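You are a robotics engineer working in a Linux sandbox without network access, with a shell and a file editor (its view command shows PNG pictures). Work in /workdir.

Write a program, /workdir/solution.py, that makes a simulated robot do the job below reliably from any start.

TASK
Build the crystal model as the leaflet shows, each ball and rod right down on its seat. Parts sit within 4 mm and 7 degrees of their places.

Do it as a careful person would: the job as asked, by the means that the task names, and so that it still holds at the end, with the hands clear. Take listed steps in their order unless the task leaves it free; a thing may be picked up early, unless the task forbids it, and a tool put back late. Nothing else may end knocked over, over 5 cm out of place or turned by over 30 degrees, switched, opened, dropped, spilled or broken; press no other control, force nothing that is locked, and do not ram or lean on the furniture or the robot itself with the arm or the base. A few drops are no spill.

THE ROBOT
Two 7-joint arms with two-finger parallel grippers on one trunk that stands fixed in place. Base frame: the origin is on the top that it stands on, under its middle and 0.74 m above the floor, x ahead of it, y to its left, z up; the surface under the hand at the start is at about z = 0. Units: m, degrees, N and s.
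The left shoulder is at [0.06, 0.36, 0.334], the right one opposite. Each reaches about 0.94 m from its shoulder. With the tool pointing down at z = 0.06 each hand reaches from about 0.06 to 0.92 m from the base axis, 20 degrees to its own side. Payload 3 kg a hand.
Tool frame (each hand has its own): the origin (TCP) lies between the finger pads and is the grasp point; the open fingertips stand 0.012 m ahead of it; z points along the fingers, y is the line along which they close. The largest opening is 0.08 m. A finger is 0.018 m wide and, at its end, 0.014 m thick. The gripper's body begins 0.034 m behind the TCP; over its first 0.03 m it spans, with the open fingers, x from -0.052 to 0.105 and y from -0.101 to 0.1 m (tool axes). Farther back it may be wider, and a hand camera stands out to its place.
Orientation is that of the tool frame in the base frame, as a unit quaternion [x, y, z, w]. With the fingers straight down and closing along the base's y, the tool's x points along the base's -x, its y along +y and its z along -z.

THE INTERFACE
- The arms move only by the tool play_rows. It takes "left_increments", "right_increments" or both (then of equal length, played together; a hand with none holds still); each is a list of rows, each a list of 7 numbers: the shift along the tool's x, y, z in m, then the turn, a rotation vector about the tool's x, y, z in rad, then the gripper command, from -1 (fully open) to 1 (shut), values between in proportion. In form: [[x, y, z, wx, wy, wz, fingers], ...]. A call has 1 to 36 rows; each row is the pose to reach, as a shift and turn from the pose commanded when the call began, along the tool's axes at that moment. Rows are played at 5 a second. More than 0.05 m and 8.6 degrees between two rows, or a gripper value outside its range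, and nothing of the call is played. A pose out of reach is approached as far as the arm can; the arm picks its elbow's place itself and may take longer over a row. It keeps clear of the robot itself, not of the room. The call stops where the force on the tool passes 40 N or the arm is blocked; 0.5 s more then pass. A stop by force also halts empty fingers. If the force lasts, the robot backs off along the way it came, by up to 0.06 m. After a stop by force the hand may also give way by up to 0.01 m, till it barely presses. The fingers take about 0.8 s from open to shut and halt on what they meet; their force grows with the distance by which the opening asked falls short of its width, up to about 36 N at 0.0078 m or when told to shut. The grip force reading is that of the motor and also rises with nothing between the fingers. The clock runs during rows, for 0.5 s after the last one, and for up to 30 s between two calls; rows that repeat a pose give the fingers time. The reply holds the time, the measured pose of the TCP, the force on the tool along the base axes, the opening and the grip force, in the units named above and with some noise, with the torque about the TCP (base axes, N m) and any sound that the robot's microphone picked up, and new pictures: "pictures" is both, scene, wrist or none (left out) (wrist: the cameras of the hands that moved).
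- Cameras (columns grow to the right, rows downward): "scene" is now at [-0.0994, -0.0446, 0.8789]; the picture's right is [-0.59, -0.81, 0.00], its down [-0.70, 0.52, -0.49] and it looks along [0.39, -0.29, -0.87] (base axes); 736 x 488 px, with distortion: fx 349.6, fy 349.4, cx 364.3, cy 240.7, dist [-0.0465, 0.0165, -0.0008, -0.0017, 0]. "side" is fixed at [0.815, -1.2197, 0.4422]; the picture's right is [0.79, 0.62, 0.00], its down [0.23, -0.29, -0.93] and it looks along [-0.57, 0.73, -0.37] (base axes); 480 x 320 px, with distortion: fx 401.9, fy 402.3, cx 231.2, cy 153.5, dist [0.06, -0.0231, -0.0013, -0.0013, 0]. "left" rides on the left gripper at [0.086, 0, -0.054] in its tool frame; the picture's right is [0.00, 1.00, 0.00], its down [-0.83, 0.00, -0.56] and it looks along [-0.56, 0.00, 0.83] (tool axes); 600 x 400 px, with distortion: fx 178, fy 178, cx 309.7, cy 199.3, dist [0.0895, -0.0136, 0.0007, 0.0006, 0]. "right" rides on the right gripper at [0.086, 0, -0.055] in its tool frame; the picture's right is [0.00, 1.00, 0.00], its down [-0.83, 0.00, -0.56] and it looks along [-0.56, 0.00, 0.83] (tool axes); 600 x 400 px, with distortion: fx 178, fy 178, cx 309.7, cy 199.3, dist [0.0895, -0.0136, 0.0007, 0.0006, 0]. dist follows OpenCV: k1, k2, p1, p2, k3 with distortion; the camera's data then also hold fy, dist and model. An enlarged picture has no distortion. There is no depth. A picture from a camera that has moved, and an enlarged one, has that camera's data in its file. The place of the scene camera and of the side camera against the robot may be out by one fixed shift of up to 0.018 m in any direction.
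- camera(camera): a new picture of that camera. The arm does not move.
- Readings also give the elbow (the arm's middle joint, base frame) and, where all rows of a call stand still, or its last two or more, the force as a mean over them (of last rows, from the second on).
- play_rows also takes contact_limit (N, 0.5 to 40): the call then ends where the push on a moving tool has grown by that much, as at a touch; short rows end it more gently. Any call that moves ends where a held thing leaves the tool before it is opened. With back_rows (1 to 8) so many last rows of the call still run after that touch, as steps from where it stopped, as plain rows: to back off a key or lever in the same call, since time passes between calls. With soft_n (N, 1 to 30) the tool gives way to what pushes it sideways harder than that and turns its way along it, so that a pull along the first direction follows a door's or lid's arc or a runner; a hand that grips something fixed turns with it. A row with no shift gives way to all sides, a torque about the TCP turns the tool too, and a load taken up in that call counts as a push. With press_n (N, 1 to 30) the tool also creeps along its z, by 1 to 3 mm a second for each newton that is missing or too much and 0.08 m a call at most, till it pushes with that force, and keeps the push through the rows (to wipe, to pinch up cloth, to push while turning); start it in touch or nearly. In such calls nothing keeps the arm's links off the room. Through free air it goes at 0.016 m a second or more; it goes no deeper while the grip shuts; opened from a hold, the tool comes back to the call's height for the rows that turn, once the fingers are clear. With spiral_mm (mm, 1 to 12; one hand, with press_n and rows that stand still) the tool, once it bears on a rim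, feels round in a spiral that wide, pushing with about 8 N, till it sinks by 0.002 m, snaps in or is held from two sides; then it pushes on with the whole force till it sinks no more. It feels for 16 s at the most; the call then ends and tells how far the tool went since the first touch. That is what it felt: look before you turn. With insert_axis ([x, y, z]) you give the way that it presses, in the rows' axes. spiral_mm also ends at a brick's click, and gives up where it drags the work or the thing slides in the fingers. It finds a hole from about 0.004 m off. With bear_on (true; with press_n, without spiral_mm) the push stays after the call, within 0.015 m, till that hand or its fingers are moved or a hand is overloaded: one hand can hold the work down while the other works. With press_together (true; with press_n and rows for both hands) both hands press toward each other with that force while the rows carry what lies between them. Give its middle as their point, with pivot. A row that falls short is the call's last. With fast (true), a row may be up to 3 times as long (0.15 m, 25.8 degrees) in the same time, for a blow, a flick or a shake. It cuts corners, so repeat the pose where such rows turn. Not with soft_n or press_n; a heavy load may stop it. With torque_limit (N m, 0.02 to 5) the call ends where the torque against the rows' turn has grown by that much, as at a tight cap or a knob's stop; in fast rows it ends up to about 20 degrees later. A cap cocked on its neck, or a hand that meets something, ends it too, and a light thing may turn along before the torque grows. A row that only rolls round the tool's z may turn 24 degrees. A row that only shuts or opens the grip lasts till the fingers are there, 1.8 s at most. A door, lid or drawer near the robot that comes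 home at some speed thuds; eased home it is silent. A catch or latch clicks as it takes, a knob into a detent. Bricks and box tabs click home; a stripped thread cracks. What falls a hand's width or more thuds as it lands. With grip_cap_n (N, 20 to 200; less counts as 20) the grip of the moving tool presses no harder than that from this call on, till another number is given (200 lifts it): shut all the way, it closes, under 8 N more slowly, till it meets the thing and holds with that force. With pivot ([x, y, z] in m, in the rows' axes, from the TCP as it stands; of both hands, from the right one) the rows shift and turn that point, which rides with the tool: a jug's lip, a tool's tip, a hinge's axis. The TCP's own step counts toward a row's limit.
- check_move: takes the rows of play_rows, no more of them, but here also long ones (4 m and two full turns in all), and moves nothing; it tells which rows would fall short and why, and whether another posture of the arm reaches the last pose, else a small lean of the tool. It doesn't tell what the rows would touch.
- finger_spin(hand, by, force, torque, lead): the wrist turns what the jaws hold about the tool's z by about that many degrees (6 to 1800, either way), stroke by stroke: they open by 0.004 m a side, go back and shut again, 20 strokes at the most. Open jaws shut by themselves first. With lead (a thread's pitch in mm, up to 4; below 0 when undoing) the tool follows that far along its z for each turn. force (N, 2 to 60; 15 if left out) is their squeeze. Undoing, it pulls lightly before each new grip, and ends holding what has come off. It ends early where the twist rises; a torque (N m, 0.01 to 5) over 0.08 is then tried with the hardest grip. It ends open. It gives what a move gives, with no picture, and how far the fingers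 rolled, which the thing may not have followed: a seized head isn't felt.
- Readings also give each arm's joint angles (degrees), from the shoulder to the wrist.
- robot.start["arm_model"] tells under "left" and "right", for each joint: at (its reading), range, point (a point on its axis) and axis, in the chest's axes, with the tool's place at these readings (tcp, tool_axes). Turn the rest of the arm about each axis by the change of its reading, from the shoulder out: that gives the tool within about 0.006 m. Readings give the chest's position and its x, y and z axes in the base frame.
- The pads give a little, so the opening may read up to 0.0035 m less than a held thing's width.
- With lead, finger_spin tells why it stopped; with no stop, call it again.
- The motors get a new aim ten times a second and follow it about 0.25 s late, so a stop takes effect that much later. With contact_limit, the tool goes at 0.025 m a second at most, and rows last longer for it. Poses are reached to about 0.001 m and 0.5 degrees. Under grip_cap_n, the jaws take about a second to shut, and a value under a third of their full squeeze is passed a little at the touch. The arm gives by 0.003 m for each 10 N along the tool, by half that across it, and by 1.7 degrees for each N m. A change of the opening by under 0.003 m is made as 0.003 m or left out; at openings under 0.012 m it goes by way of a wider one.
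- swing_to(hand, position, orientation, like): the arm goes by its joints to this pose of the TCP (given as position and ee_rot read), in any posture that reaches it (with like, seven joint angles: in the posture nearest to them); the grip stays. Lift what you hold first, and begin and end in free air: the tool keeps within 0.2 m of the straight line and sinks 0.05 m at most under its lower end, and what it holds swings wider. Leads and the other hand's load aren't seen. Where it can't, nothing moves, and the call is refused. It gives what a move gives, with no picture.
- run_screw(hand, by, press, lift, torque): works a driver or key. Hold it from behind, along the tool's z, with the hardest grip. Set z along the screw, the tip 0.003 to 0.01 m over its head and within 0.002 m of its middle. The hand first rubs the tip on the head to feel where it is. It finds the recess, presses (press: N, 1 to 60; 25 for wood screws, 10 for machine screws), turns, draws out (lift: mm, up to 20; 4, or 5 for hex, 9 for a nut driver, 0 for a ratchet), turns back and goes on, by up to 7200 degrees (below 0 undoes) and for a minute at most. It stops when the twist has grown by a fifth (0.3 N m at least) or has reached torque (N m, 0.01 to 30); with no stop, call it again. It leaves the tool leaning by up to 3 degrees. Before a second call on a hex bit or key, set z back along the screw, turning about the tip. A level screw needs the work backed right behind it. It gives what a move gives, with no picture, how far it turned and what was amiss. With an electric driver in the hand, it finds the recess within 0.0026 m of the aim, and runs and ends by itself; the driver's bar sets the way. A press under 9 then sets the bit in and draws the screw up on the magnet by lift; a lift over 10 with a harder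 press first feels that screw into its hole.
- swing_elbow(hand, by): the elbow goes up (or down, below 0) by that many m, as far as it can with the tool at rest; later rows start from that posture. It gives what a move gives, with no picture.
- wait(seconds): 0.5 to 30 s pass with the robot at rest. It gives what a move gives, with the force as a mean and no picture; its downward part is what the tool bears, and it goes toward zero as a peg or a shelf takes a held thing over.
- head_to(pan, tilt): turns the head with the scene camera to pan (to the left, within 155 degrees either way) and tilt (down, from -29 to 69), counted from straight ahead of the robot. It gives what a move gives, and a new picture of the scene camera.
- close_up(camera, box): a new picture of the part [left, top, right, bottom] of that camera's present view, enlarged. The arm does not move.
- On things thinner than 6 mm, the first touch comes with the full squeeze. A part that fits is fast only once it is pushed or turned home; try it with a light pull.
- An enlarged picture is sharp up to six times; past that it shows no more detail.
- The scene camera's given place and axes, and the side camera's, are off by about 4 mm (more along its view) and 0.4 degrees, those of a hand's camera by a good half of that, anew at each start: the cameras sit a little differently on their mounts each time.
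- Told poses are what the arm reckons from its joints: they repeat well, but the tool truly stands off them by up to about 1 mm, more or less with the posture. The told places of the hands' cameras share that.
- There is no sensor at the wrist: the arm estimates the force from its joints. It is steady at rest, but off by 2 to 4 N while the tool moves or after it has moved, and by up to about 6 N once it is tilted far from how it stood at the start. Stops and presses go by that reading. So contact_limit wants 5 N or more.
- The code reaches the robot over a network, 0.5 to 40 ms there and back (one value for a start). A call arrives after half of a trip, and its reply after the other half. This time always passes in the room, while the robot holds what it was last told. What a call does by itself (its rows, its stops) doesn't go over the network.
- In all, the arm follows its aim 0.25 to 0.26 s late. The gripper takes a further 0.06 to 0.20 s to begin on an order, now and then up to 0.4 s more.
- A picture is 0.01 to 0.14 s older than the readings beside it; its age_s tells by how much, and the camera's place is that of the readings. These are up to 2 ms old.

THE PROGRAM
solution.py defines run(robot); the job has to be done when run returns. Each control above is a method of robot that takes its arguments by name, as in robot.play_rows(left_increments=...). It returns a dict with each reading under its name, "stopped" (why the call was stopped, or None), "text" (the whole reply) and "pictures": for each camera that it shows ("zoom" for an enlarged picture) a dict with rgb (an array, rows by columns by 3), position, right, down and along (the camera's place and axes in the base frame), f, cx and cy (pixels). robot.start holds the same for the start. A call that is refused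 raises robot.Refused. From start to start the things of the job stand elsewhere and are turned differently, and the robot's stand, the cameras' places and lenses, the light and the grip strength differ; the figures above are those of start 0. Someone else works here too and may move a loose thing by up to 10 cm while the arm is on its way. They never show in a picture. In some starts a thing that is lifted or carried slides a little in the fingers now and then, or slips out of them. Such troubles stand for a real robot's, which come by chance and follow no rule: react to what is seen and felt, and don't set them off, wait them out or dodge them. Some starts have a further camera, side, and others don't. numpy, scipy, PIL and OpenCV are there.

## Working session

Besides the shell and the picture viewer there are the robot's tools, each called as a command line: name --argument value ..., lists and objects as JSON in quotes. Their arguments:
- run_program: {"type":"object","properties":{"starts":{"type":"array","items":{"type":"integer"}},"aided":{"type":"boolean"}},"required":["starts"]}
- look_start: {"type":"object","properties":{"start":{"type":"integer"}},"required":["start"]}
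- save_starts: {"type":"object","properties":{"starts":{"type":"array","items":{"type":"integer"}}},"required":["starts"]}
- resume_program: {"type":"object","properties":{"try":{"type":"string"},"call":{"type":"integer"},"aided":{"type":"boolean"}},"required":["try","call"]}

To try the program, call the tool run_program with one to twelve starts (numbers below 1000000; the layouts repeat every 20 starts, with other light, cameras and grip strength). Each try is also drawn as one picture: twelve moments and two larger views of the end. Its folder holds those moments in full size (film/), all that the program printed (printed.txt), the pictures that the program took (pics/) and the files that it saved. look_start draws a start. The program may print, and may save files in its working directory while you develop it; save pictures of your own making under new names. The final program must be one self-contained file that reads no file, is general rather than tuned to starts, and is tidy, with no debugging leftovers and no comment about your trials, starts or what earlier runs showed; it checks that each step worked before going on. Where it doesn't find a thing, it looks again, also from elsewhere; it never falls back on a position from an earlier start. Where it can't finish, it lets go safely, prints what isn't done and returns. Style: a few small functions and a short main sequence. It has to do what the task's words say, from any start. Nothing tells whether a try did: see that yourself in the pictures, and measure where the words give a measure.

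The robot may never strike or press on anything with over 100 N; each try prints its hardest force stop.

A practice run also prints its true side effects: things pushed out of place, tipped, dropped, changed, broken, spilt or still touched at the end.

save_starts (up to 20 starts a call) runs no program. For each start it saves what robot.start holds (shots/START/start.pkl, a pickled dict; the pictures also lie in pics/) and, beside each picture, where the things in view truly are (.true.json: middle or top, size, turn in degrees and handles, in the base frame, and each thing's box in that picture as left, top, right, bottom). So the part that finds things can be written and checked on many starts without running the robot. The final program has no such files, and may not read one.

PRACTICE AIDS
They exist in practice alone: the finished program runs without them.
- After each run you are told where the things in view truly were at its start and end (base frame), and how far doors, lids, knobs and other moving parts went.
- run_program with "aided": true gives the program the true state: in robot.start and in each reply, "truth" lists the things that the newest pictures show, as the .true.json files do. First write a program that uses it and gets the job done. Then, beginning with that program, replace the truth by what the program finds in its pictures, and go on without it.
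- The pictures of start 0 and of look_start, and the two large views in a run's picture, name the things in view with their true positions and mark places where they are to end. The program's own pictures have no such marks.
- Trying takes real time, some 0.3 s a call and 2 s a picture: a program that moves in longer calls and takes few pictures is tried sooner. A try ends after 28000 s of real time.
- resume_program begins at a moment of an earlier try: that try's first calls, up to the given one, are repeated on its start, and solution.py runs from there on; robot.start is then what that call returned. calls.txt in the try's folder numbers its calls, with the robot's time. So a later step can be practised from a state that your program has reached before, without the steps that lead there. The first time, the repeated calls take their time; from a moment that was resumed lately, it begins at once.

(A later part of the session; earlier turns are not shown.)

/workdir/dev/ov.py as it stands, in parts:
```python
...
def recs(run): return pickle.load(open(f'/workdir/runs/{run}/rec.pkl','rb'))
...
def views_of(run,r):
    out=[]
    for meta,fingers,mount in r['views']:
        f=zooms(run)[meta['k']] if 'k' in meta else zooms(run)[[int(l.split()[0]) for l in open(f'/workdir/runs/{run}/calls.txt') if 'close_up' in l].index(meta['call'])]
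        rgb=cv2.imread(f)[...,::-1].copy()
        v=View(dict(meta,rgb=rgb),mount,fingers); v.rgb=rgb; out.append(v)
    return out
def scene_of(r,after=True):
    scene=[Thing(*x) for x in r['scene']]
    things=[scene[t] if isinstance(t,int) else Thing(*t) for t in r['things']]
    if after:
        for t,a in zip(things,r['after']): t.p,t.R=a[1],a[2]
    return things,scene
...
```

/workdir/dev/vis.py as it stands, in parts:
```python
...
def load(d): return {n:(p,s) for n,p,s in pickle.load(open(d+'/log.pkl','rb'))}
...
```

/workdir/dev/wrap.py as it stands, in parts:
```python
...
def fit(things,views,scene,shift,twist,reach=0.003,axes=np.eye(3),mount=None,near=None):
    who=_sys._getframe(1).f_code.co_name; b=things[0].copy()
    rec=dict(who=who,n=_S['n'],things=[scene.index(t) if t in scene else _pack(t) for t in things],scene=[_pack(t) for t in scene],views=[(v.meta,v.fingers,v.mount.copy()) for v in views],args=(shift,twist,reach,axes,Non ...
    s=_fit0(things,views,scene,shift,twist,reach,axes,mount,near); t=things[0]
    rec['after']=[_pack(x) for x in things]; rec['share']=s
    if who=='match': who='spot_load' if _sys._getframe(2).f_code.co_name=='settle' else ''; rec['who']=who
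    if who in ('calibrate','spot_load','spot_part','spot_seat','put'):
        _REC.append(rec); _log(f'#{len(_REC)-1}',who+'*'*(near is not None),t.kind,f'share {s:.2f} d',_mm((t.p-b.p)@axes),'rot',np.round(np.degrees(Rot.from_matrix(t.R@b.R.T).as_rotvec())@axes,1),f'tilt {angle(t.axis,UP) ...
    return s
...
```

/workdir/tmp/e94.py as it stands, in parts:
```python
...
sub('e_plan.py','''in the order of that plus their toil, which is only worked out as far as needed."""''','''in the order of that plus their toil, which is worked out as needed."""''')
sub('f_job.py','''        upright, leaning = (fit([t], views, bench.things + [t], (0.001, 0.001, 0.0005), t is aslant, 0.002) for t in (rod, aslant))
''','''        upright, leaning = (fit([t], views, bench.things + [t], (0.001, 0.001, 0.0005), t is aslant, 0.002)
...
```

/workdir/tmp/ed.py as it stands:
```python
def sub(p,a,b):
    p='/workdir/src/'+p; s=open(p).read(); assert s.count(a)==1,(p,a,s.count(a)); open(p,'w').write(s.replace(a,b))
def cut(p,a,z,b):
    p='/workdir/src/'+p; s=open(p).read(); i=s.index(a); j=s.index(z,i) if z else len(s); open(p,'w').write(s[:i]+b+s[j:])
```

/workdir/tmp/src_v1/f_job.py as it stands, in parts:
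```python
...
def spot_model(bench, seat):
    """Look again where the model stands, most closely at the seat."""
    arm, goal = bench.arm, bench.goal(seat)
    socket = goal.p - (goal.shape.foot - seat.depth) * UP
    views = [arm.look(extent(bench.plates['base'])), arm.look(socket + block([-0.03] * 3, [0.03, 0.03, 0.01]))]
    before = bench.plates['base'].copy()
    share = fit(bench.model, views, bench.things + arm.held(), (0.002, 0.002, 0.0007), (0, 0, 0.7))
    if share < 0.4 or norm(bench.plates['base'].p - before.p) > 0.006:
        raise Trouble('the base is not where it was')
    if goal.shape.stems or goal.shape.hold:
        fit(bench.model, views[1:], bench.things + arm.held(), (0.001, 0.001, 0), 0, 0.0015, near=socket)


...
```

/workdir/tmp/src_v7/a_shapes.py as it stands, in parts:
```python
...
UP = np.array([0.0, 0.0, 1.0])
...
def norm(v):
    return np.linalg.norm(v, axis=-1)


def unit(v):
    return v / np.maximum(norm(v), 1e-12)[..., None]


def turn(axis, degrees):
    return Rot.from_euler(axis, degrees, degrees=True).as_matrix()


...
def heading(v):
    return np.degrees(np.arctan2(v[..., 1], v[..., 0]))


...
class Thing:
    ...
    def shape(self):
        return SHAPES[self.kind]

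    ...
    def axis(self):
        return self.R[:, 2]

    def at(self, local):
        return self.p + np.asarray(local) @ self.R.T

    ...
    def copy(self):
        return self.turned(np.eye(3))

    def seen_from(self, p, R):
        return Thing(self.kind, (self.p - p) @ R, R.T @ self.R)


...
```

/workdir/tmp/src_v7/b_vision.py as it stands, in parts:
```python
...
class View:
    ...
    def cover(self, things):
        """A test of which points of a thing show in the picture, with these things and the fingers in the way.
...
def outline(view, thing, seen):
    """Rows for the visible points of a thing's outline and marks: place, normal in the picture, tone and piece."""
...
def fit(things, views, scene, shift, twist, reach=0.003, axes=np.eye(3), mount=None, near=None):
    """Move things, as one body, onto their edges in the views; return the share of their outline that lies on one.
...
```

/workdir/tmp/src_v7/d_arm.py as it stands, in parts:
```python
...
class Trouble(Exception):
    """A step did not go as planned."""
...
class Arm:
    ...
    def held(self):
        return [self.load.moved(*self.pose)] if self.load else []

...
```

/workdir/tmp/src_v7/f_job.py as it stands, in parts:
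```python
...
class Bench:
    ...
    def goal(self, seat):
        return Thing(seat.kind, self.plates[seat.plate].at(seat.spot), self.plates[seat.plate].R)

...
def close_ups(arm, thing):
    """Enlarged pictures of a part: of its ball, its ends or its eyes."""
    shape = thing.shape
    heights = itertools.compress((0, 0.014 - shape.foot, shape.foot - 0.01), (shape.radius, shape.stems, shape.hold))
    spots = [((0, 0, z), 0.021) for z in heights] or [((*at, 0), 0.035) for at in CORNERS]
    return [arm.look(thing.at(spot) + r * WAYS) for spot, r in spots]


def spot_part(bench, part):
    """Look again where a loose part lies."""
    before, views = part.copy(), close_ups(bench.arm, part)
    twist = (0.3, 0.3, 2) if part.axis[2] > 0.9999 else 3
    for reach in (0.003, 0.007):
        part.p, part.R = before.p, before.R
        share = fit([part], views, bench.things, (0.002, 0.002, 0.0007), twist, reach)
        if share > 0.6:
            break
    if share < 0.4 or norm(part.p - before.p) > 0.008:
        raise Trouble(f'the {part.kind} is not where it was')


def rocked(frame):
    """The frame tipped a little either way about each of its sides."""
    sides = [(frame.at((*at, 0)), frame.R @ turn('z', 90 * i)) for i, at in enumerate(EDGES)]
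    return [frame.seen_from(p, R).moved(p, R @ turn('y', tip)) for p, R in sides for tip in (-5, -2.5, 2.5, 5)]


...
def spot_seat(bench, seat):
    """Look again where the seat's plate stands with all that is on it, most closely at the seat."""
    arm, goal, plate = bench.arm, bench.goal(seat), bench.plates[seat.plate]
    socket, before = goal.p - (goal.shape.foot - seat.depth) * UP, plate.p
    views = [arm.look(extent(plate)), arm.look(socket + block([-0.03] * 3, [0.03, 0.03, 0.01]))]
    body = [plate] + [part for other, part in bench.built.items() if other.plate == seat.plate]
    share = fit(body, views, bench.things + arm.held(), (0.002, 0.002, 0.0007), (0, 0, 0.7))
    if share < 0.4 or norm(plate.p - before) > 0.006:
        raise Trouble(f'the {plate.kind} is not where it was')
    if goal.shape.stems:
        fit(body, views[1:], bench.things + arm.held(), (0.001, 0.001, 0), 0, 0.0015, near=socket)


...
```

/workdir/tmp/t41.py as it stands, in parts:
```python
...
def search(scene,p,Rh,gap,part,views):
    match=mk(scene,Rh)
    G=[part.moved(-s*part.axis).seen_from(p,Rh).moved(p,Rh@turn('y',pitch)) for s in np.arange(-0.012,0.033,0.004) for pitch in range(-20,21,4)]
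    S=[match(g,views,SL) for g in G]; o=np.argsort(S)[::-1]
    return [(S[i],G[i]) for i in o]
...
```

View /workdir/tmp/a.png

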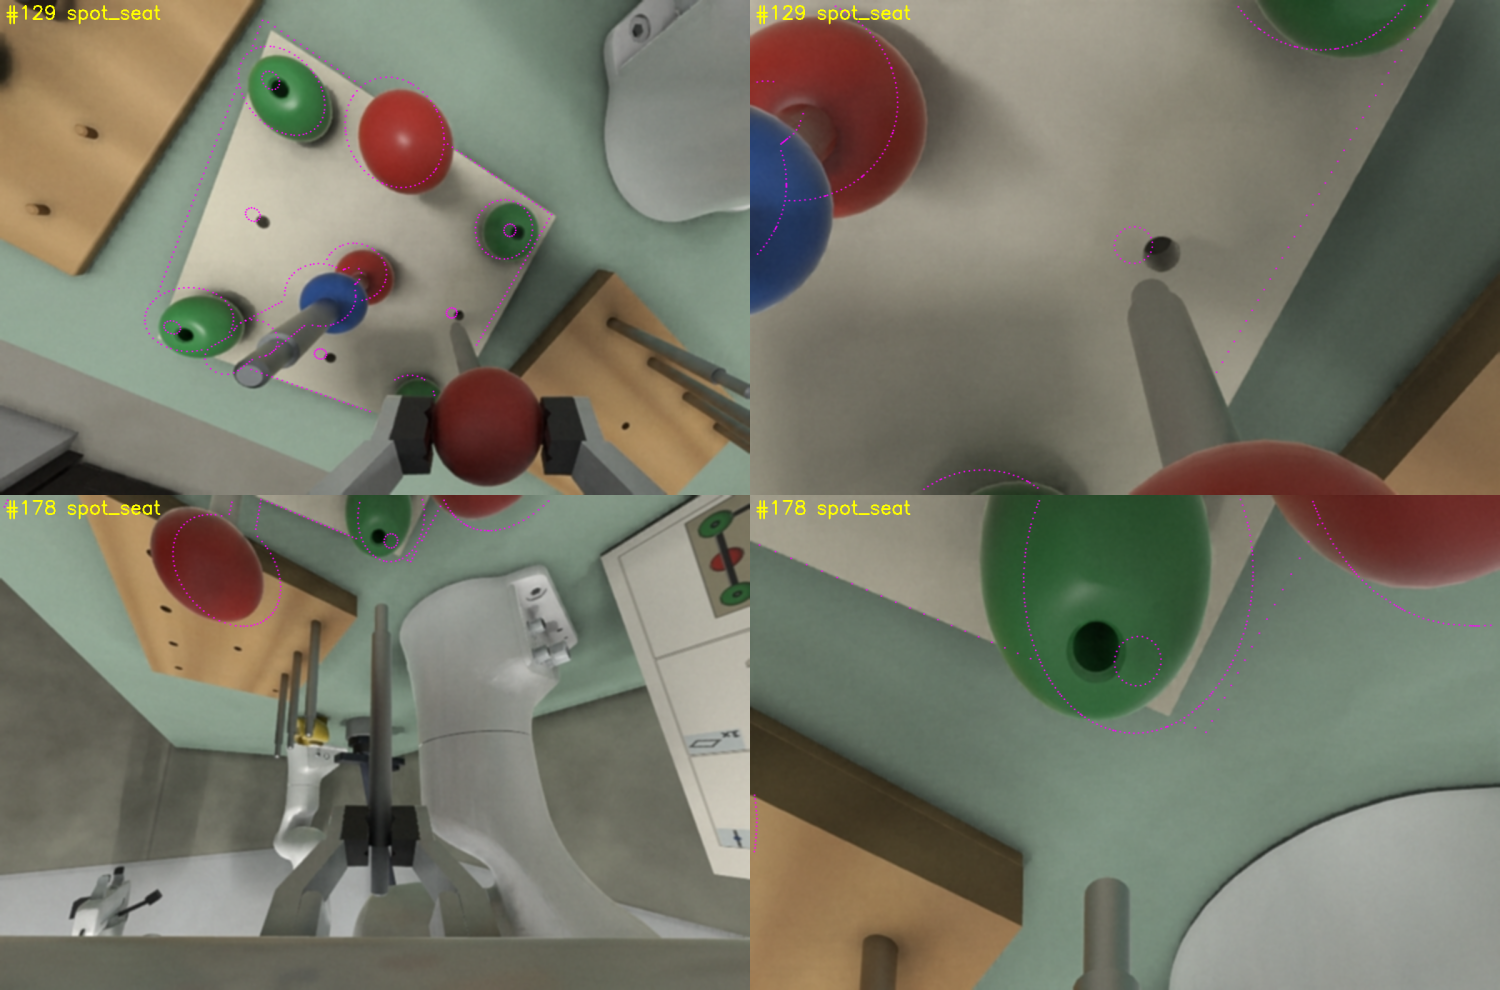

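```bash
cd /workdir; cat dev/vis.py | head -30; cat > tmp/t95.py <<'E'
import sys; sys.path.insert(0,'/workdir/dev')
from ov import *
np.set_printoptions(suppress=True,precision=1,linewidth=200)
import glob
def shifts(run):
    R=recs(run); out=[]; last=None
    for r in R:
        if r['who']=='spot_seat' and r['args'][5] is None and r['after'][0][0]=='base':
            out.append(r['after'][0][1]*1e3)
    out=np.array(out); return out
for run in sorted(glob.glob('/workdir/runs/02[257]_start*')):
    run=run.split('/')[-1]
    try: R=recs(run)
    except Exception as e: continue
    o=shifts(run); m=[r for r in R if r['who']=='stock'][0]['views'][0][2]
    dev=np.abs(o-np.median(o,0))
    print(run,'mount',m*1e3,'cal',[round(r['share'],2) for r in R if r['who']=='calibrate'],'dev90',np.percentile(dev,90,0),'max',dev.max(0))
E
python3 tmp/t95.py 2>&1 | tail -30
```

```text
import sys,pickle,glob,time,numpy as np,cv2,json
np.set_printoptions(precision=4,suppress=True,linewidth=170)
src=''.join(open(f).read() for f in sorted(glob.glob('/workdir/src/*.py')))
import os
if open('/workdir/tmp/sol.py').read()!=src: open(f'/workdir/tmp/sol.{os.getpid()}','w').write(src); os.rename(f'/workdir/tmp/sol.{os.getpid()}','/workdir/tmp/sol.py')
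sys.path.insert(0,'/workdir/tmp')
from sol import *
def load(d): return {n:(p,s) for n,p,s in pickle.load(open(d+'/log.pkl','rb'))}
def mkview(p,s,mount=np.zeros(6)):
    R=Rot.from_quat(s['right_ee_rot']).as_matrix(); P=np.array(s['right_position'])
    v=View(p,mount,[P+block(*b)@R.T for b in hand_boxes(s['right_finger_gap'])[:5]]); v.rgb=p['rgb']; return v
def draw(v,things,scene=None,sc=2,gain=1,color=(255,0,255),im=None):
    if im is None: im=cv2.resize(np.clip((v.root**2)[...,::-1]*gain,0,255).astype('u1'),None,fx=sc,fy=sc,interpolation=cv2.INTER_CUBIC)
    seen=v.cover(things if scene is None else scene)
    for t in things:
        for q in v.project(outline(v,t,seen)[:,:3])[0]: cv2.circle(im,tuple(np.round(((q+.5)*sc-.5)*16).astype(int)),12,color,-1,cv2.LINE_AA,4)
    return im
def mont(ims,cols,out='/workdir/tmp/a.png',w=None):
    H,W=ims[0].shape[:2]
    if w: H=int(H*w/W); W=w
    ims=[cv2.resize(i,(W,H),interpolation=cv2.INTER_AREA) for i in ims]
    while len(ims)%cols: ims.append(ims[0]*0)
    cv2.imwrite(out,np.vstack([np.hstack(ims[r:r+cols]) for r in range(0,len(ims),cols)]))
def truth(k,name=None):
    T=pickle.load(open(f'/workdir/sv/{k}/log.pkl','rb'))[0][2]['truth']
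    return [t for t in T if name is None or name in t['name']]
022_start40 mount [-2.   0.6 -3.8  4.9 -2.7  2.1] cal [np.float64(0.95), np.float64(0.95)] dev90 [0.7 0.6 1. ] max [0.9 0.7 1.2]
022_start41 mount [ 1.2  1.5  3.3 -1.3  1.6  1. ] cal [np.float64(0.93), np.float64(0.93)] dev90 [0.8 0.8 0.8] max [2.1 1.3 0.9]
022_start42 mount [-1.4  0.3  1.3  0.5  5.8 -5.4] cal [np.float64(0.93), np.float64(0.93)] dev90 [0.6 0.6 0.7] max [0.8 0.8 1.2]
022_start43 mount [ 1.1 -2.6  1.6 -5.7  3.4  1.4] cal [np.float64(0.95), np.float64(0.95)] dev90 [0.8 1.1 0.8] max [1.5 1.4 1.4]
022_start44 mount [-2.   1.1 -2.1  4.2  4.6 -0.6] cal [np.float64(0.94), np.float64(0.94)] dev90 [0.3 0.4 0.6] max [0.9 0.5 1. ]
022_start45 mount [ 0.1 -2.2  2.8 -2.9  2.4  3.5] cal [np.float64(0.94), np.float64(0.94)] dev90 [0.6 0.6 0.8] max [1.4 0.8 1.4]
022_start46 mount [ 1.2  0.4 -5.8  0.8  1.9  0.3] cal [np.float64(0.92), np.float64(0.92)] dev90 [0.5 0.6 0.7] max [0.9 1.  1.2]
022_start47 mount [ 0.   0.3 -0.2 -1.7  0.3  4.6] cal [np.float64(0.94), np.float64(0.94)] dev90 [0.4 0.5 0.7] max [1.4 0.7 1. ]
022_start48 mount [ 3.4 -0.9 -2.2 -5.3 -7.1 -1.1] cal [np.float64(0.92), np.float64(0.92)] dev90 [1.  0.6 0.7] max [1.3 1.1 1.8]
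022_start49 mount [-1.1  0.2 -1.7 -4.6 -0.5 -4.8] cal [np.float64(0.93), np.float64(0.93)] dev90 [0.6 1.3 0.9] max [0.8 1.9 1.3]
022_start50 mount [ 0.1 -0.   3.1  1.5  4.6 -2.2] cal [np.float64(0.94), np.float64(0.94)] dev90 [0.4 0.4 0.4] max [0.4 0.5 1. ]
022_start51 mount [-1.2  0.9 -1.4 -4.4  3.7 -0.4] cal [np.float64(0.95), np.float64(0.95)] dev90 [0.6 0.8 0.6] max [0.8 1.3 0.7]
025_start120 mount [-1.2 -1.7  1.9  1.   3.4 -2.2] cal [np.float64(0.96), np.float64(0.97)] dev90 [0.5 0.6 0.4] max [1.  1.6 0.5]
025_start121 mount [ 0.7  0.5 -0.5 -0.1 -4.1  0.7] cal [np.float64(0.91), np.float64(0.92)] dev90 [1.9 3.  1.2] max [2.4 4.2 1.9]
025_start122 mount [ 0.1 -0.5 -1.6 -0.6  9.2  0.1] cal [np.float64(0.94), np.float64(0.94)] dev90 [1.  0.9 0.4] max [1.1 1.7 0.4]
025_start123 mount [ 0.5 -0.3  1.6 -1.9 -0.4 -2.3] cal [np.float64(0.94), np.float64(0.94)] dev90 [0.6 0.8 0.4] max [1.  1.2 0.8]
025_start124 mount [ 1.2  0.6  0.9 -0.1 -1.2 -2.1] cal [np.float64(0.94), np.float64(0.94)] dev90 [0.5 0.4 0.6] max [0.7 0.5 0.6]
025_start125 mount [-0.9  0.4 -4.5 -0.6  1.2 -2.2] cal [np.float64(0.93), np.float64(0.93)] dev90 [0.3 0.3 0.4] max [0.4 0.6 0.7]
025_start126 mount [-0.5  2.7 -4.6 -3.2 -4.  -4.3] cal [np.float64(0.93), np.float64(0.93)] dev90 [1.  2.1 0.7] max [1.2 2.7 1. ]
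025_start127 mount [ 0.8  0.5 -1.2 -1.9 -2.   2.1] cal [np.float64(0.94), np.float64(0.94)] dev90 [0.4 0.4 0.6] max [0.7 0.6 1. ]
025_start128 mount [-1.5  0.8  3.7  0.3 -5.5  0.1] cal [np.float64(0.93), np.float64(0.93)] dev90 [0.2 0.3 0.3] max [0.4 0.3 0.5]
025_start129 mount [-1.7  2.6  1.9 -3.1 -4.  -4.6] cal [np.float64(0.94), np.float64(0.94)] dev90 [0.9 0.9 0.9] max [1.8 1.1 1. ]
025_start130 mount [-1.2  1.2 -3.5  0.5 -0.3  1.4] cal [np.float64(0.94), np.float64(0.94)] dev90 [0.4 0.8 0.7] max [0.4 1.2 1.1]
025_start131 mount [-0.4 -0.2  0.2  0.4  2.8 -1.8] cal [np.float64(0.95), np.float64(0.95)] dev90 [0.5 0.3 0.5] max [0.5 0.5 0.5]
027_start54 mount [ 2.8 -0.6 -0.6  1.1 -1.3  6.9] cal [np.float64(0.94), np.float64(0.94)] dev90 [1.7 0.7 0.6] max [2.2 1.6 1. ]
027_start61 mount [  1.3   3.5  -1.5   3.3  -4.2 -14.2] cal [np.float64(0.7), np.float64(0.72)] dev90 [3.1 2.7 1.8] max [3.3 4.2 2. ]
```

```bash
cd /workdir; python3 - <<'E'
import sys; sys.path.insert(0,'/workdir/dev')
from ov import *
for run in ['027_start61','025_start121','022_start41','025_start126']:
    r=recs(run)[1]; print(run,len(r['views']),[(np.array(m['position'])*1e3).round().tolist() for m,f,_ in r['views'][:4]])
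E
python3 dev/ov.py 027_start61 3 620 1:0,1,2,5,7,8 2>&1 | tail -3
```

```text
027_start61 13 [[382.0, -403.0, 381.0], [460.0, -579.0, 353.0], [289.0, -609.0, 380.0], [281.0, -950.0, 460.0]]
025_start121 13 [[382.0, -408.0, 382.0], [459.0, -585.0, 355.0], [289.0, -614.0, 383.0], [281.0, -950.0, 460.0]]
022_start41 13 [[382.0, -412.0, 381.0], [456.0, -590.0, 356.0], [284.0, -616.0, 382.0], [282.0, -949.0, 460.0]]
025_start126 13 [[402.0, -389.0, 377.0], [493.0, -560.0, 351.0], [324.0, -602.0, 376.0], [281.0, -950.0, 460.0]]
```

View /workdir/tmp/a.png

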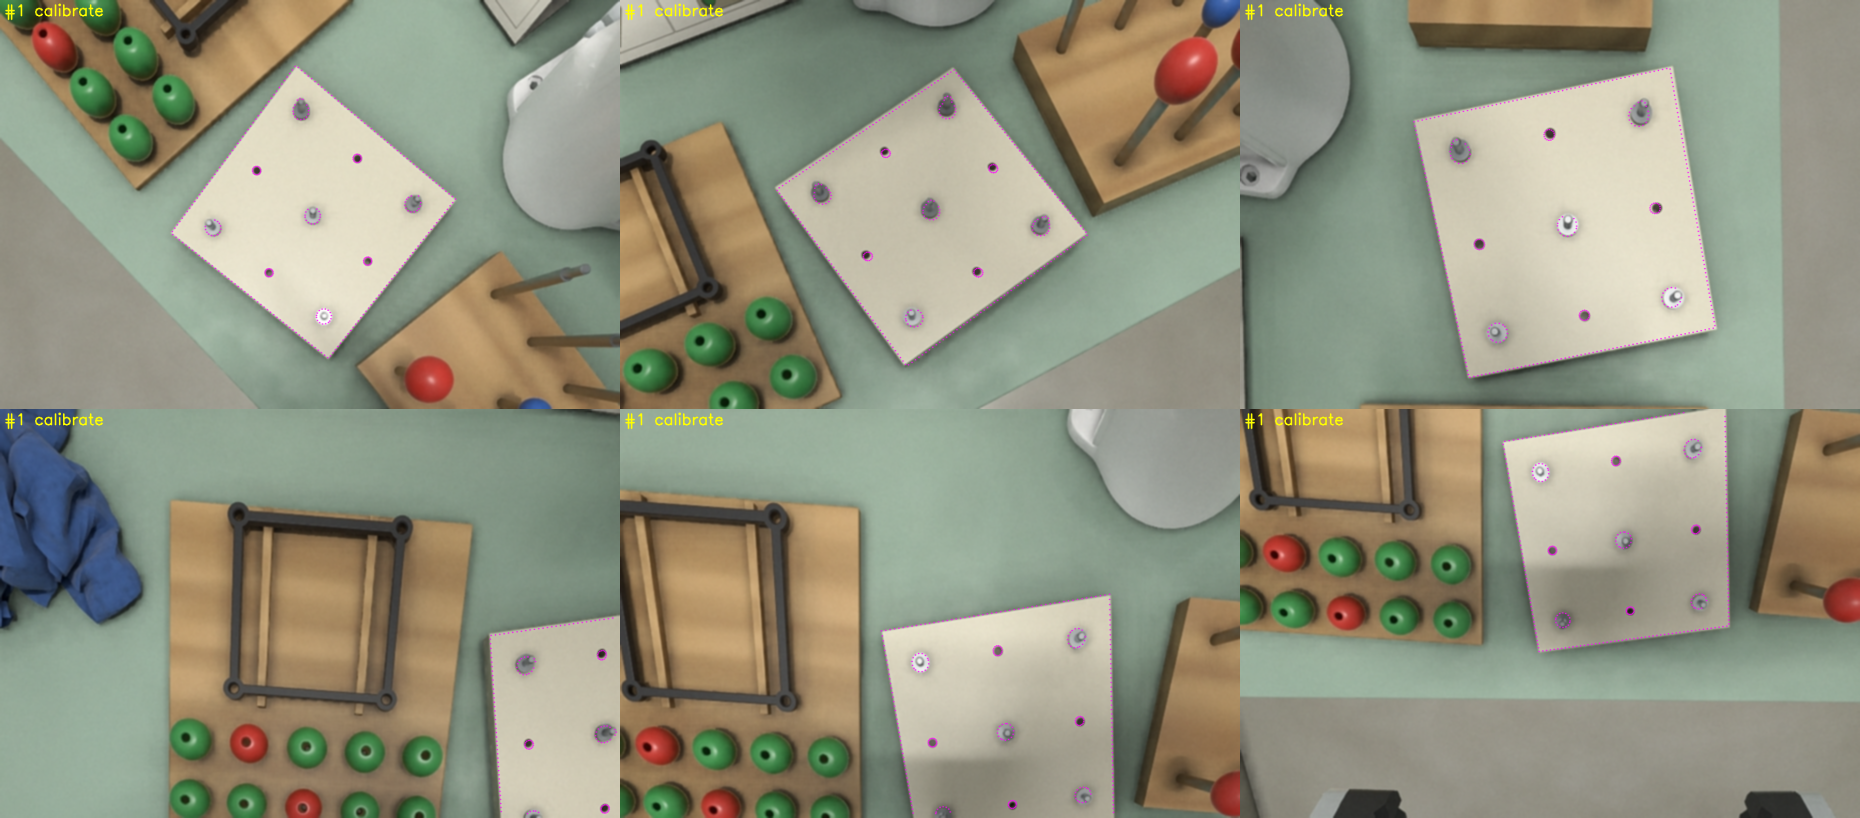

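```bash
cd /workdir; cat > tmp/t96.py <<'E'
import sys; sys.path.insert(0,'/workdir/dev')
from ov import *
np.set_printoptions(suppress=True,precision=1,linewidth=200)
from scipy.optimize import least_squares
# per-view camera pose against a fixed base, then explain by mount
def cam_fits(run,nmax=40):
    R=recs(run); out=[]
    base=Thing(*R[1]['after'][0])
    for i,r in enumerate(R):
        if i==1 or r['who']=='spot_seat' and r['args'][5] is None and r['after'][0][0]=='base':
            things,scene=scene_of(r)
            V=views_of(run,r)
            for k,v in enumerate(V if i==1 else V[:1]):
                T=[t.copy() for t in things]; sc=T+[t for t in scene if t not in things]
                for reach in (0.008,0.003,0.002): s=fit(T,[v],sc,0.005,1.0,reach)
                n=len(outline(v,T[0],v.cover(sc)))
                if s>.6 and n>250: out.append((i,k,v,T[0],s,n))
        if len(out)>=nmax: break
    return out
def analyse(run):
    F=cam_fits(run)
    # base in the (corrected) camera frame is the observation
    obs=[(v.told,T.seen_from(v.p,v.R)) for _,_,v,T,_,_ in F]
    pts=np.array([(x,y,.022) for x in (-.08,.08) for y in (-.08,.08)])
    def res(x,prior=1):
        b=Thing('base',x[6:9],turn('z',np.degrees(x[9]))); o=[]
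        for (p,Rm),l in obs:
            P=p+Rm@x[:3]; Rc=Rm@Rot.from_rotvec(x[3:6]).as_matrix()
            a=l.at(pts); q=(b.at(pts)-P)@Rc
            e=(a-q); ray=unit(a); e=e-0.7*np.sum(e*ray,1)[:,None]*ray
            o.append(e.ravel()*1e3)
        return np.r_[np.concatenate(o),prior*x[:3]/.0025,prior*x[3:6]/.004,x[8]/.001]
    m=F[0][2].mount; b0=F[0][3]; x0=np.r_[m,b0.p,np.radians(heading(b0.R[:,0]))]
    s=least_squares(res,x0,x_scale=.001,loss='soft_l1'); r=res(s.x)[:-7].reshape(len(F),4,3)
    print(run,'cal',m*1e3,'all',s.x[:6]*1e3,'base',s.x[6:9]*1e3,'rms',np.sqrt(np.mean(r**2)).round(2))
    return F,r
if __name__=='__main__':
  for run in sys.argv[1:]:
    F,r=analyse(run)
    if len(sys.argv)==2:
        for f,e in zip(F,r): print(f[0],f[1],round(f[4],2),f[5],(f[2].p*1e3).round(),'yaw',round(heading(-f[2].R[:,0])),'res',e.mean(0),np.abs(e).max().round(1))
E
python3 tmp/t96.py 027_start61 2>&1 | tail -42
```

```text
Traceback (most recent call last):
  File "/workdir/tmp/t96.py", line 39, in <module>
    F,r=analyse(run)
        ~~~~~~~^^^^^
  File "/workdir/tmp/t96.py", line 33, in analyse
    m=F[0][2].mount; b0=F[0][3]; x0=np.r_[m,b0.p,np.radians(heading(b0.R[:,0]))]
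      ^^^^^^^^^^^^^
AttributeError: 'View' object has no attribute 'mount'. Did you mean: 'remount'?
```

```bash
cd /workdir; sed -i "s/m=F\[0\]\[2\].mount;/m=recs(run)[1]['views'][0][2];/" tmp/t96.py; python3 tmp/t96.py 027_start61 2>&1 | tail -42
```

```text
027_start61 cal [-0.2  3.1 -2.5  0.6 -0.9 -9.8] all [  1.7   7.    1.4  12.6  -5.3 -13.2] base [ 299.4 -492.5    0.4] rms 0.57
1 0 0.96 334 [ 384. -401.  384.] yaw -43 res [0.  0.7 0.3] 0.8
1 1 0.96 363 [ 463. -581.  356.] yaw -118 res [-1.4 -0.9 -0.6] 1.5
1 2 0.93 392 [ 289. -612.  382.] yaw 177 res [ 0.7  0.3 -0.8] 1.6
1 7 0.89 275 [ 283. -541.  463.] yaw -90 res [-0.1  0.4  0.1] 0.5
1 8 0.95 330 [ 283. -541.  463.] yaw -90 res [-0.1  0.4 -0. ] 0.5
1 9 0.98 278 [ 354. -336.  455.] yaw -89 res [ 0.4 -0.   0.2] 0.7
1 10 0.98 329 [ 354. -336.  455.] yaw -89 res [ 0.4  0.1 -0.1] 0.6
31 0 0.85 275 [ 231. -508.  170.] yaw -80 res [ 0.  -0.6 -0.1] 1.0
34 0 0.77 278 [ 229. -506.  145.] yaw -80 res [-0.2 -0.4 -0. ] 1.0
```

```bash
cd /workdir; for r in 027_start61 027_start54 025_start121 025_start126 022_start41 022_start44; do echo -n "$r: "; grep -A1 "TOOK" runs/$r/log.txt | grep spot_load | sed 's/.*d (\([^)]*\)).*/\1/' | awk '{printf "%s,%s,%s  ", $1,$2,$3}' | cut -c1-170; done; sed -i 's/s>.6 and n>250/s>.55 and n>120/' tmp/t96.py;  python3 tmp/t96.py 027_start61 2>&1 | tail -42
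```

```text
027_start61: 1.5,2.2,-0.5  1.0,1.8,-2.5  1.1,2.2,-1.3  1.3,2.1,-2.0  1.2,2.2,-2.6  0.7,1.4,0.2  -0.4,2.2,1.3  0.2,2.1,-0.3  -0.5,2.0,1.2  -0.5,2.1,1.7  -0.8,1.9,2.6  0.8,1.0,-0.5  0.4
027_start54: 0.2,1.2,-0.2  -0.9,1.3,0.6  0.2,0.7,-0.3  0.3,0.6,-0.6  -0.2,0.6,-0.0  1.2,1.2,-0.6  -0.1,1.7,-1.2  -0.1,1.3,0.0  0.7,1.0,-1.7  0.6,1.6,-1.2  0.4,1.3,-1.2  0.1,1.5,-0.6  
025_start121: 0.6,0.5,-0.4  1.2,0.2,-0.4  -0.3,0.9,-0.5  0.9,0.6,-1.3  0.9,0.5,-0.9  0.6,0.5,-1.7  0.7,0.5,-0.8  0.3,0.8,-0.2  -0.3,1.1,1.0  0.6,2.3,-1.1  0.9,0.5,-0.8  0.1,0.2,0.1  -0
025_start126: -0.0,1.4,0.5  0.2,1.1,0.1  -0.2,0.9,0.4  -0.8,0.9,0.4  0.4,0.9,-0.6  0.3,0.5,-0.4  -0.3,0.4,-0.6  0.6,0.6,-1.1  -0.4,0.5,-0.5  0.4,0.2,-0.1  0.1,0.6,-0.4  -1.2,0.4,0.3  0
022_start41: -0.6,0.4,0.5  0.0,0.3,0.0  -0.5,0.6,-0.2  -0.2,0.7,0.0  0.1,1.1,-0.6  -0.6,0.1,-0.3  0.0,-0.5,-1.0  0.3,0.2,-0.6  -0.7,0.4,0.1  1.1,0.6,-1.4  0.9,-0.3,-1.4  0.5,0.0,-1.5 
022_start44: 0.1,0.1,0.1  0.1,-0.6,-0.8  -0.1,-0.3,-0.0  0.2,-0.8,-0.8  0.2,-0.7,-0.4  -0.4,0.0,-0.0  -0.6,0.7,0.7  -0.1,-0.0,-0.3  0.5,-0.3,-0.9  -0.5,-0.0,0.2  0.2,0.6,-0.0  -0.2,-0
027_start61 cal [-0.2  3.1 -2.5  0.6 -0.9 -9.8] all [-0.1  5.5  1.1  9.7 -3.6 -7.6] base [ 298.1 -493.5    0.5] rms 1.08
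1 0 0.96 334 [ 384. -401.  384.] yaw -43 res [-0.6  1.8  0.7] 2.2
1 1 0.96 363 [ 463. -581.  356.] yaw -118 res [-0.3 -0.6 -0.4] 1.1
1 2 0.93 392 [ 289. -612.  382.] yaw 177 res [ 1.5 -1.  -1. ] 2.0
1 5 0.73 156 [ 354. -748.  455.] yaw -89 res [-1.3 -0.4  1.3] 1.6
1 6 0.93 204 [ 354. -748.  455.] yaw -89 res [-1.5  0.2  1. ] 1.7
1 7 0.89 275 [ 283. -541.  463.] yaw -90 res [0.5 1.7 0.5] 1.9
1 8 0.95 330 [ 283. -541.  463.] yaw -90 res [0.5 1.6 0.4] 1.9
1 9 0.98 278 [ 354. -336.  455.] yaw -89 res [1.2 0.1 0.7] 1.6
1 10 0.98 329 [ 354. -336.  455.] yaw -89 res [1.2 0.2 0.4] 1.5
31 0 0.85 275 [ 231. -508.  170.] yaw -80 res [-0.6 -0.3  0.1] 0.7
34 0 0.77 278 [ 229. -506.  145.] yaw -80 res [-0.9 -0.2  0.2] 1.1
43 0 0.82 234 [ 176. -565.  181.] yaw -99 res [-1.5  0.2  0.6] 1.9
46 0 0.73 216 [ 180. -565.  154.] yaw -99 res [-1.9 -0.   0.7] 2.4
55 0 0.8 208 [ 336. -478.  174.] yaw -20 res [ 0.7 -0.2 -0.2] 0.9
58 0 0.7 157 [ 335. -480.  145.] yaw -19 res [ 0.9 -0.6 -1.1] 2.4
61 0 0.79 189 [ 334. -481.  158.] yaw -19 res [ 0.9 -0.2 -0.4] 1.4
64 0 0.78 160 [ 336. -479.  145.] yaw -19 res [ 0.8 -0.4 -0.6] 1.5
73 0 0.72 203 [ 291. -556.  151.] yaw -89 res [-1.2 -0.1 -0.7] 1.7
76 0 0.77 146 [ 291. -556.  123.] yaw -89 res [-1.1 -0.1 -1.3] 2.8
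85 0 0.82 242 [ 236. -507.  293.] yaw -80 res [ 0.9 -0.1  0.3] 1.3
89 0 0.82 232 [ 240. -503.  265.] yaw -80 res [ 0.6 -0.2  0.2] 0.9
115 0 0.8 148 [ 194. -597.  151.] yaw -20 res [-2.3  0.8 -2. ] 3.3
119 0 0.74 173 [ 193. -603.  124.] yaw -20 res [-1.8  0.3 -2.1] 3.9
129 0 0.83 186 [ 249. -480.  249.] yaw -53 res [ 1.3 -0.4  0.7] 1.5
135 0 0.83 207 [ 256. -478.  250.] yaw -42 res [ 2.2 -0.1  1.1] 2.8
139 0 0.78 173 [ 257. -478.  221.] yaw -42 res [ 2.1 -0.1  1.1] 2.6
149 0 0.7 182 [ 235. -524.  237.] yaw -120 res [-0.1 -0.4 -0.4] 1.1
153 0 0.71 159 [ 237. -524.  208.] yaw -120 res [-0.7  0.1 -0.3] 1.3
164 0 0.75 133 [ 302. -539.  230.] yaw -50 res [ 0.5 -0.2 -0.4] 0.9
168 0 0.61 124 [ 302. -540.  200.] yaw -50 res [ 0.4 -0.2 -0.5] 1.3
217 0 0.85 137 [ 161. -639.  195.] yaw -50 res [-2.8  0.8 -0.2] 3.4
221 0 0.78 174 [ 159. -642.  166.] yaw -50 res [-2.9  0.9 -0.1] 3.6
260 0 0.87 168 [ 356. -403.  283.] yaw -172 res [-0.1 -1.8 -1.1] 2.4
263 0 0.86 167 [ 355. -398.  255.] yaw -172 res [-0.5 -1.  -0.8] 1.8
287 0 0.79 173 [ 229. -505.  310.] yaw -80 res [0.8 1.2 0.2] 1.4
290 0 0.79 157 [ 229. -510.  280.] yaw -79 res [0.5 1.2 0.1] 1.4
332 0 0.72 146 [ 317. -506.  305.] yaw -129 res [ 0.5  0.6 -0.8] 1.5
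335 0 0.76 127 [ 318. -505.  277.] yaw -129 res [-0.1  0.7 -0.8] 1.6
```

```bash
cd /workdir; cat > tmp/t97.py <<'E'
import sys; sys.path.insert(0,'/workdir/dev')
from ov import *
np.set_printoptions(suppress=True,precision=1,linewidth=200)
for run in sys.argv[1:]:
    R=recs(run); n=0; out=[]
    for i,r in enumerate(R):
        if r['who']=='spot_seat' and r['args'][5] is None and r['share']<.62:
            V=views_of(run,r); res=[]
            for reach in (.003,.008):
                things,scene=scene_of(r,after=False)
                # the scene was packed before the fit
                p0=things[0].p
                s=fit(things,V,scene,(0.002,0.002,0.0007),(0,0,.7),reach); res.append((s,things[0].p-p0))
            n+=1
            if abs(res[0][0]-res[1][0])>.05 or norm(res[0][1]-res[1][1])>.0007 or res[0][0]<.4: out.append(f"  #{i} {things[0].kind} {res[0][0]:.2f} {res[0][1]*1e3} | {res[1][0]:.2f} {res[1][1]*1e3}")
    print(run,n,len(out)); print(*out,sep='\n')
E
(timeout 550 python3 tmp/t97.py 027_start61 025_start121 025_start129 022_start41 022_start48 2>&1 | grep . | tail -40) & (timeout 550 python3 tmp/t97.py 027_start54 025_start126 022_start49 022_start43 022_start40 025_start127 2>&1 | grep . | tail -40); wait
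```

```text
027_start54 9 0
025_start126 3 0
022_start49 10 0
022_start43 12 0
022_start40 8 0
025_start127 3 0
027_start61 19 3
  #115 base 0.51 [ 1.  -5.2  0.3] | 0.51 [ 0.1 -6.9  1. ]
  #129 base 0.21 [0.1 1.2 0.3] | 0.75 [-0.4  7.3  0.3]
  #178 base 0.18 [-1.3 -2.6 -0.3] | 0.64 [ 5.2 -1.1 -1.2]
025_start121 10 1
  #134 rack 0.16 [ 0.8 -4.8 -0.4] | 0.74 [ 1.8 -5.3 -3. ]
025_start129 23 0
022_start41 15 1
  #100 base 0.61 [ 1.   0.3 -0.2] | 0.55 [ 0.8  0.2 -0.1]
022_start48 17 0
```

```bash
cd /workdir/tmp; cat > e98.py <<'E'
from ed import *
cut('f_job.py','def spot_part(bench, part):','def rocked(','''def relocate(body, views, scene, twist):
    """Fit things that move as one to new views, from close by or else from farther off."""
    before = [thing.copy() for thing in body]
    for reach in (0.003, 0.008):
        for thing, old in zip(body, before):
            thing.p, thing.R = old.p, old.R
        share = fit(body, views, scene, (0.002, 0.002, 0.0007), twist, reach)
        if share > 0.6:
            break
    if share < 0.4 or norm(body[0].p - before[0].p) > 0.01:
        raise Trouble(f'the {body[0].kind} is not where it was')


def spot_part(bench, part):
    """Look again where a loose part lies."""
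    relocate([part], close_ups(bench.arm, part), bench.things, (0.3, 0.3, 2) if part.axis[2] > 0.9999 else 3)


''')
sub('f_job.py','''    socket, before = goal.p - (goal.shape.foot - seat.depth) * UP, plate.p
''','''    socket = goal.p - (goal.shape.foot - seat.depth) * UP
''')
sub('f_job.py','''    share = fit(body, views, bench.things + arm.held(), (0.002, 0.002, 0.0007), (0, 0, 0.7))
    if share < 0.4 or norm(plate.p - before) > 0.006:
        raise Trouble(f'the {plate.kind} is not where it was')
''','''    relocate(body, views, bench.things + arm.held(), (0, 0, 0.7))
''')
E
python3 e98.py; cd ..
sed -i "s/    who=_sys._getframe(1).f_code.co_name; b=things\[0\].copy()/    who=_sys._getframe(1).f_code.co_name; b=things[0].copy()\n    if who=='relocate': who=_sys._getframe(2).f_code.co_name/" dev/wrap.py; bash dev/mk.sh
python3 - <<'E'
import json,glob,os,numpy as np
run='/workdir/runs/026_start54'
calls=[l.split() for l in open(run+'/calls.txt')]
Z=sorted(glob.glob(run+'/pics/*_zoom.json'),key=lambda f:int(os.path.basename(f).split('_')[0]))
cu=[c for c in calls if c[3]=='close_up']; print(len(Z),len(cu)); print(json.load(open(Z[0])).keys())
last=None
for c,f in zip(cu,Z):
    j=json.load(open(f)); p=np.array(j['position']).round(3)
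    if 640<float(c[1])<900 and (last is None or np.abs(p-last).max()>.002): print(c[0],c[1],os.path.basename(f)[:4],p,end=' | ')
    last=p
E
cat tmp/t64.py | head -30
```

```text
1794 solution.py
543 543
dict_keys(['position', 'right', 'down', 'along', 'f', 'cx', 'cy', 'age_s'])
493 651.6 534_ [ 0.366 -0.388  0.171] | 499 657.9 540_ [ 0.363 -0.39   0.161] | 507 677.5 549_ [ 0.302 -0.594  0.226] | 512 680.2 554_ [ 0.307 -0.592  0.198] | 518 684.8 560_ [ 0.308 -0.594  0.172] | 522 687.8 564_ [ 0.307 -0.593  0.231] | 527 695.5 569_ [ 0.332 -0.74   0.132] | 535 701.9 577_ [ 0.334 -0.74   0.131] | 541 707.6 584_ [ 0.386 -0.457  0.278] | 548 710.6 591_ [ 0.385 -0.457  0.249] | 556 715.4 599_ [ 0.386 -0.458  0.22 ] | 562 718.8 605_ [ 0.385 -0.457  0.28 ] | 569 726.7 612_ [ 0.403 -0.725  0.165] | 574 732.7 617_ [ 0.406 -0.724  0.166] | 577 738.2 620_ [ 0.208 -0.455  0.322] | 581 741.0 625_ [ 0.208 -0.454  0.294] | 586 745.0 630_ [ 0.209 -0.455  0.273] | 589 748.0 633_ [ 0.208 -0.455  0.332] | 593 756.3 637_ [ 0.388 -0.752  0.136] | 601 767.5 645_ [ 0.238 -0.55   0.293] | 605 770.4 649_ [ 0.237 -0.549  0.265] | 610 774.6 654_ [ 0.238 -0.549  0.24 ] | 613 777.6 657_ [ 0.238 -0.548  0.3  ] | 617 784.8 662_ [ 0.36  -0.685  0.145] | 622 791.1 667_ [ 0.362 -0.683  0.147] | 625 795.7 670_ [ 0.196 -0.587  0.301] | 629 798.5 674_ [ 0.195 -0.588  0.274] | 634 802.5 679_ [ 0.196 -0.588  0.251] | 637 805.5 682_ [ 0.195 -0.587  0.31 ] | 641 812.4 686_ [ 0.414 -0.793  0.136] | 646 818.5 691_ [ 0.417 -0.792  0.137] | 650 827.7 696_ [ 0.332 -0.538  0.292] | 654 830.5 700_ [ 0.332 -0.539  0.264] | 659 834.3 705_ [ 0.333 -0.539  0.241] | 662 837.5 708_ [ 0.332 -0.539  0.3  ] | 666 846.1 712_ [ 0.379 -0.966  0.145] | 671 852.3 717_ [ 0.381 -0.965  0.145] | 679 863.2 725_ [ 0.287 -0.951  0.46 ] |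 683 866.5 729_ [ 0.36  -0.747  0.451] | 687 869.8 733_ [ 0.289 -0.542  0.46 ] | 691 873.1 738_ [ 0.36  -0.337  0.451] | 695 876.4 742_ [ 0.288 -0.131  0.459] | 699 881.9 746_ [ 0.395 -0.001  0.442] | 705 893.8 752_ [ 0.254 -0.205  0.461] | 709 897.1 756_ [ 0.396 -0.409  0.442] | import re,glob
n=0
for f in sorted(glob.glob('runs/0[012]*_start*/log.txt')):
    L=open(f).read().split('\n'); n+=1; tg=None; lift=None
    for i,l in enumerate(L):
        m=re.match(r'\[\s*(\d+)\s+(\S+)\]\s+play (\d+) (\S*) ?\((\S+) (\S+) (\S+)\).* gap (\S+)',l)
        if m:
            gap=float(m[8]); P=tuple(round(float(m[k])) for k in (5,6,7))
            if m[3]=='2' and 'tip' not in l: tg=float(m[2]); p0=P
            prev=(float(m[2]),P,m[3]) if 0 else None
        if 'slipped out' in l and 'TROUBLE' in l:
            pl=[x for x in L[:i] if '  play' in x][-2:]
            g=[re.match(r'\[\s*(\d+)\s+(\S+)\]\s+play (\d+) (\S*) ?\((\S+) (\S+) (\S+)\)',x) for x in pl]
            nxt=next((x for x in L[i:] if 'STOCK' in x),'')
            print(f[5:-8],l.split(':')[-1][:22],l.split('in ')[1][:6],'between %.1f and %.1f s after grip'%(float(g[0][2])-tg,float(g[1][2])-tg),p0,'->',tuple(round(float(g[1][k])) for k in (5,6,7)),nxt[nxt.find('missing'):][:130])
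print(n)
```

```bash
cd /workdir; cat > tmp/t99.py <<'E'
import re,glob
for f in sorted(glob.glob('runs/0[012]*_start*/log.txt')):
    L=open(f).read().split('\n')
    for i,l in enumerate(L):
        if 'slipped out' in l and 'TROUBLE' in l and ('green' in l or 'red b' in l):
            forced=any('SABOTAGE' in x for x in L[max(0,i-4):i])
            pl=[x for x in L[:i] if '  play' in x][-2:]
            g=[re.search(r'\((\S+) (\S+) (\S+)\)',x) for x in pl]
            S=[]
            for x in L[i:]:
                if 'STOCK' in x: S.append(x[x.find('missing')+8:])
                elif 'TOOK' in x or 'TROUBLE in take' in x: break
            sab=[x[x.find('row'):] for x in L[max(0,i-4):i] if 'SABOTAGE' in x]
            print(f[5:-8].replace('_start','/'),sab or 'nat',[tuple(round(float(m[k])) for k in (1,2,3)) for m in g],re.sub(r'\.\d| tilt.*?\'','',S[-1])[:110] if S else '')
E
python3 tmp/t99.py; grep -c "" runs/0*/printed.txt >/dev/null; grep -h "slipped" runs/0{1,2}*/printed.txt | sort | uniq -c
```

```text
014/6 nat [(370, -878, 33), (369, -878, 73)] 
016/6 nat [(370, -878, 82), (411, -798, 101)] {} built 3 ['green ball (375 -784 27)]
017/11 nat [(463, -885, 81), (463, -886, 158)] {} built 18 []
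017/11 nat [(463, -936, 82), (463, -936, 176)] {'green ball': 3} built 17 []
018/0 nat [(310, -717, 33), (310, -716, 82)] 
020/38 nat [(431, -704, 33), (430, -704, 78)] 
022/43 nat [(442, -662, 34), (441, -662, 78)] 
022/50 nat [(448, -825, 82), (431, -757, 232)] {} built 17 []
022/50 nat [(448, -931, 82), (432, -730, 178)] {} built 19 []
022/50 nat [(434, -750, 82), (435, -750, 212)] {} built 19 []
023/109 ['row 9 of 31'] [(383, -876, 82), (236, -431, 97)] {} built 0 []
023/112 ['row 5 of 20'] [(375, -722, 81), (436, -398, 98)] {} built 3 ['green ball (260 -627 19), 'stemmed ball (367 -128 42)]
023/112 ['row 2 of 30'] [(429, -722, 82), (329, -563, 238)] {} built 16 ['green ball (258 -627 16)]
023/113 nat [(355, -779, 82), (360, -760, 127)] {} built 0 ['green ball (376 -777 26)]
023/115 ['row 5 of 22'] [(366, -713, 81), (358, -416, 100)] {} built 3 ['green ball (422 -678 26)]
023/116 nat [(389, -657, 82), (242, -444, 100)] {} built 0 ['green ball (275 -373 21), 'stemmed ball (378 -21 17)]
023/118 ['row 2 of 22'] [(435, -813, 83), (332, -467, 101)] {} built 0 []
023/118 nat [(437, -866, 28), (437, -865, 79)] 
025/121 ['row 7 of 36'] [(305, -884, 83), (224, -438, 97)] {} built 0 ['green ball (341 -805 27), 'stemmed ball (331 -54 17)]
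025/123 ['row 4 of 24'] [(360, -628, 79), (209, -417, 98)] {} built 0 ['green ball (362 -611 19)]
025/125 ['row 1 of 8'] [(375, -560, 96), (376, -561, 69)] {} built 4 []
025/127 ['row 11 of 21'] [(442, -877, 83), (318, -528, 98)] {} built 2 ['red ball (405 -650 17)]
025/129 ['row 2 of 14'] [(382, -766, 80), (237, -571, 97)] {} built 1 ['green ball (349 -734 24)]
025/131 ['row 11 of 22'] [(406, -880, 81), (310, -568, 98)] {} built 1 []
      4 Looking again: the corner rod slipped out of the fingers.
      5 Looking again: the green ball slipped out of the fingers.
      2 Looking again: the stemmed ball slipped out of the fingers.
      4 Trying again: the centre rod slipped out of the fingers.
     15 Trying again: the corner rod slipped out of the fingers.
      1 Trying again: the frame slipped out of the fingers.
     20 Trying again: the green ball slipped out of the fingers.
      6 Trying again: the red ball slipped out of the fingers.
     39 Trying again: the stemmed ball slipped out of the fingers.
      1 the green ball slipped out of the fingers
      1 the stemmed ball slipped out of the fingers
```

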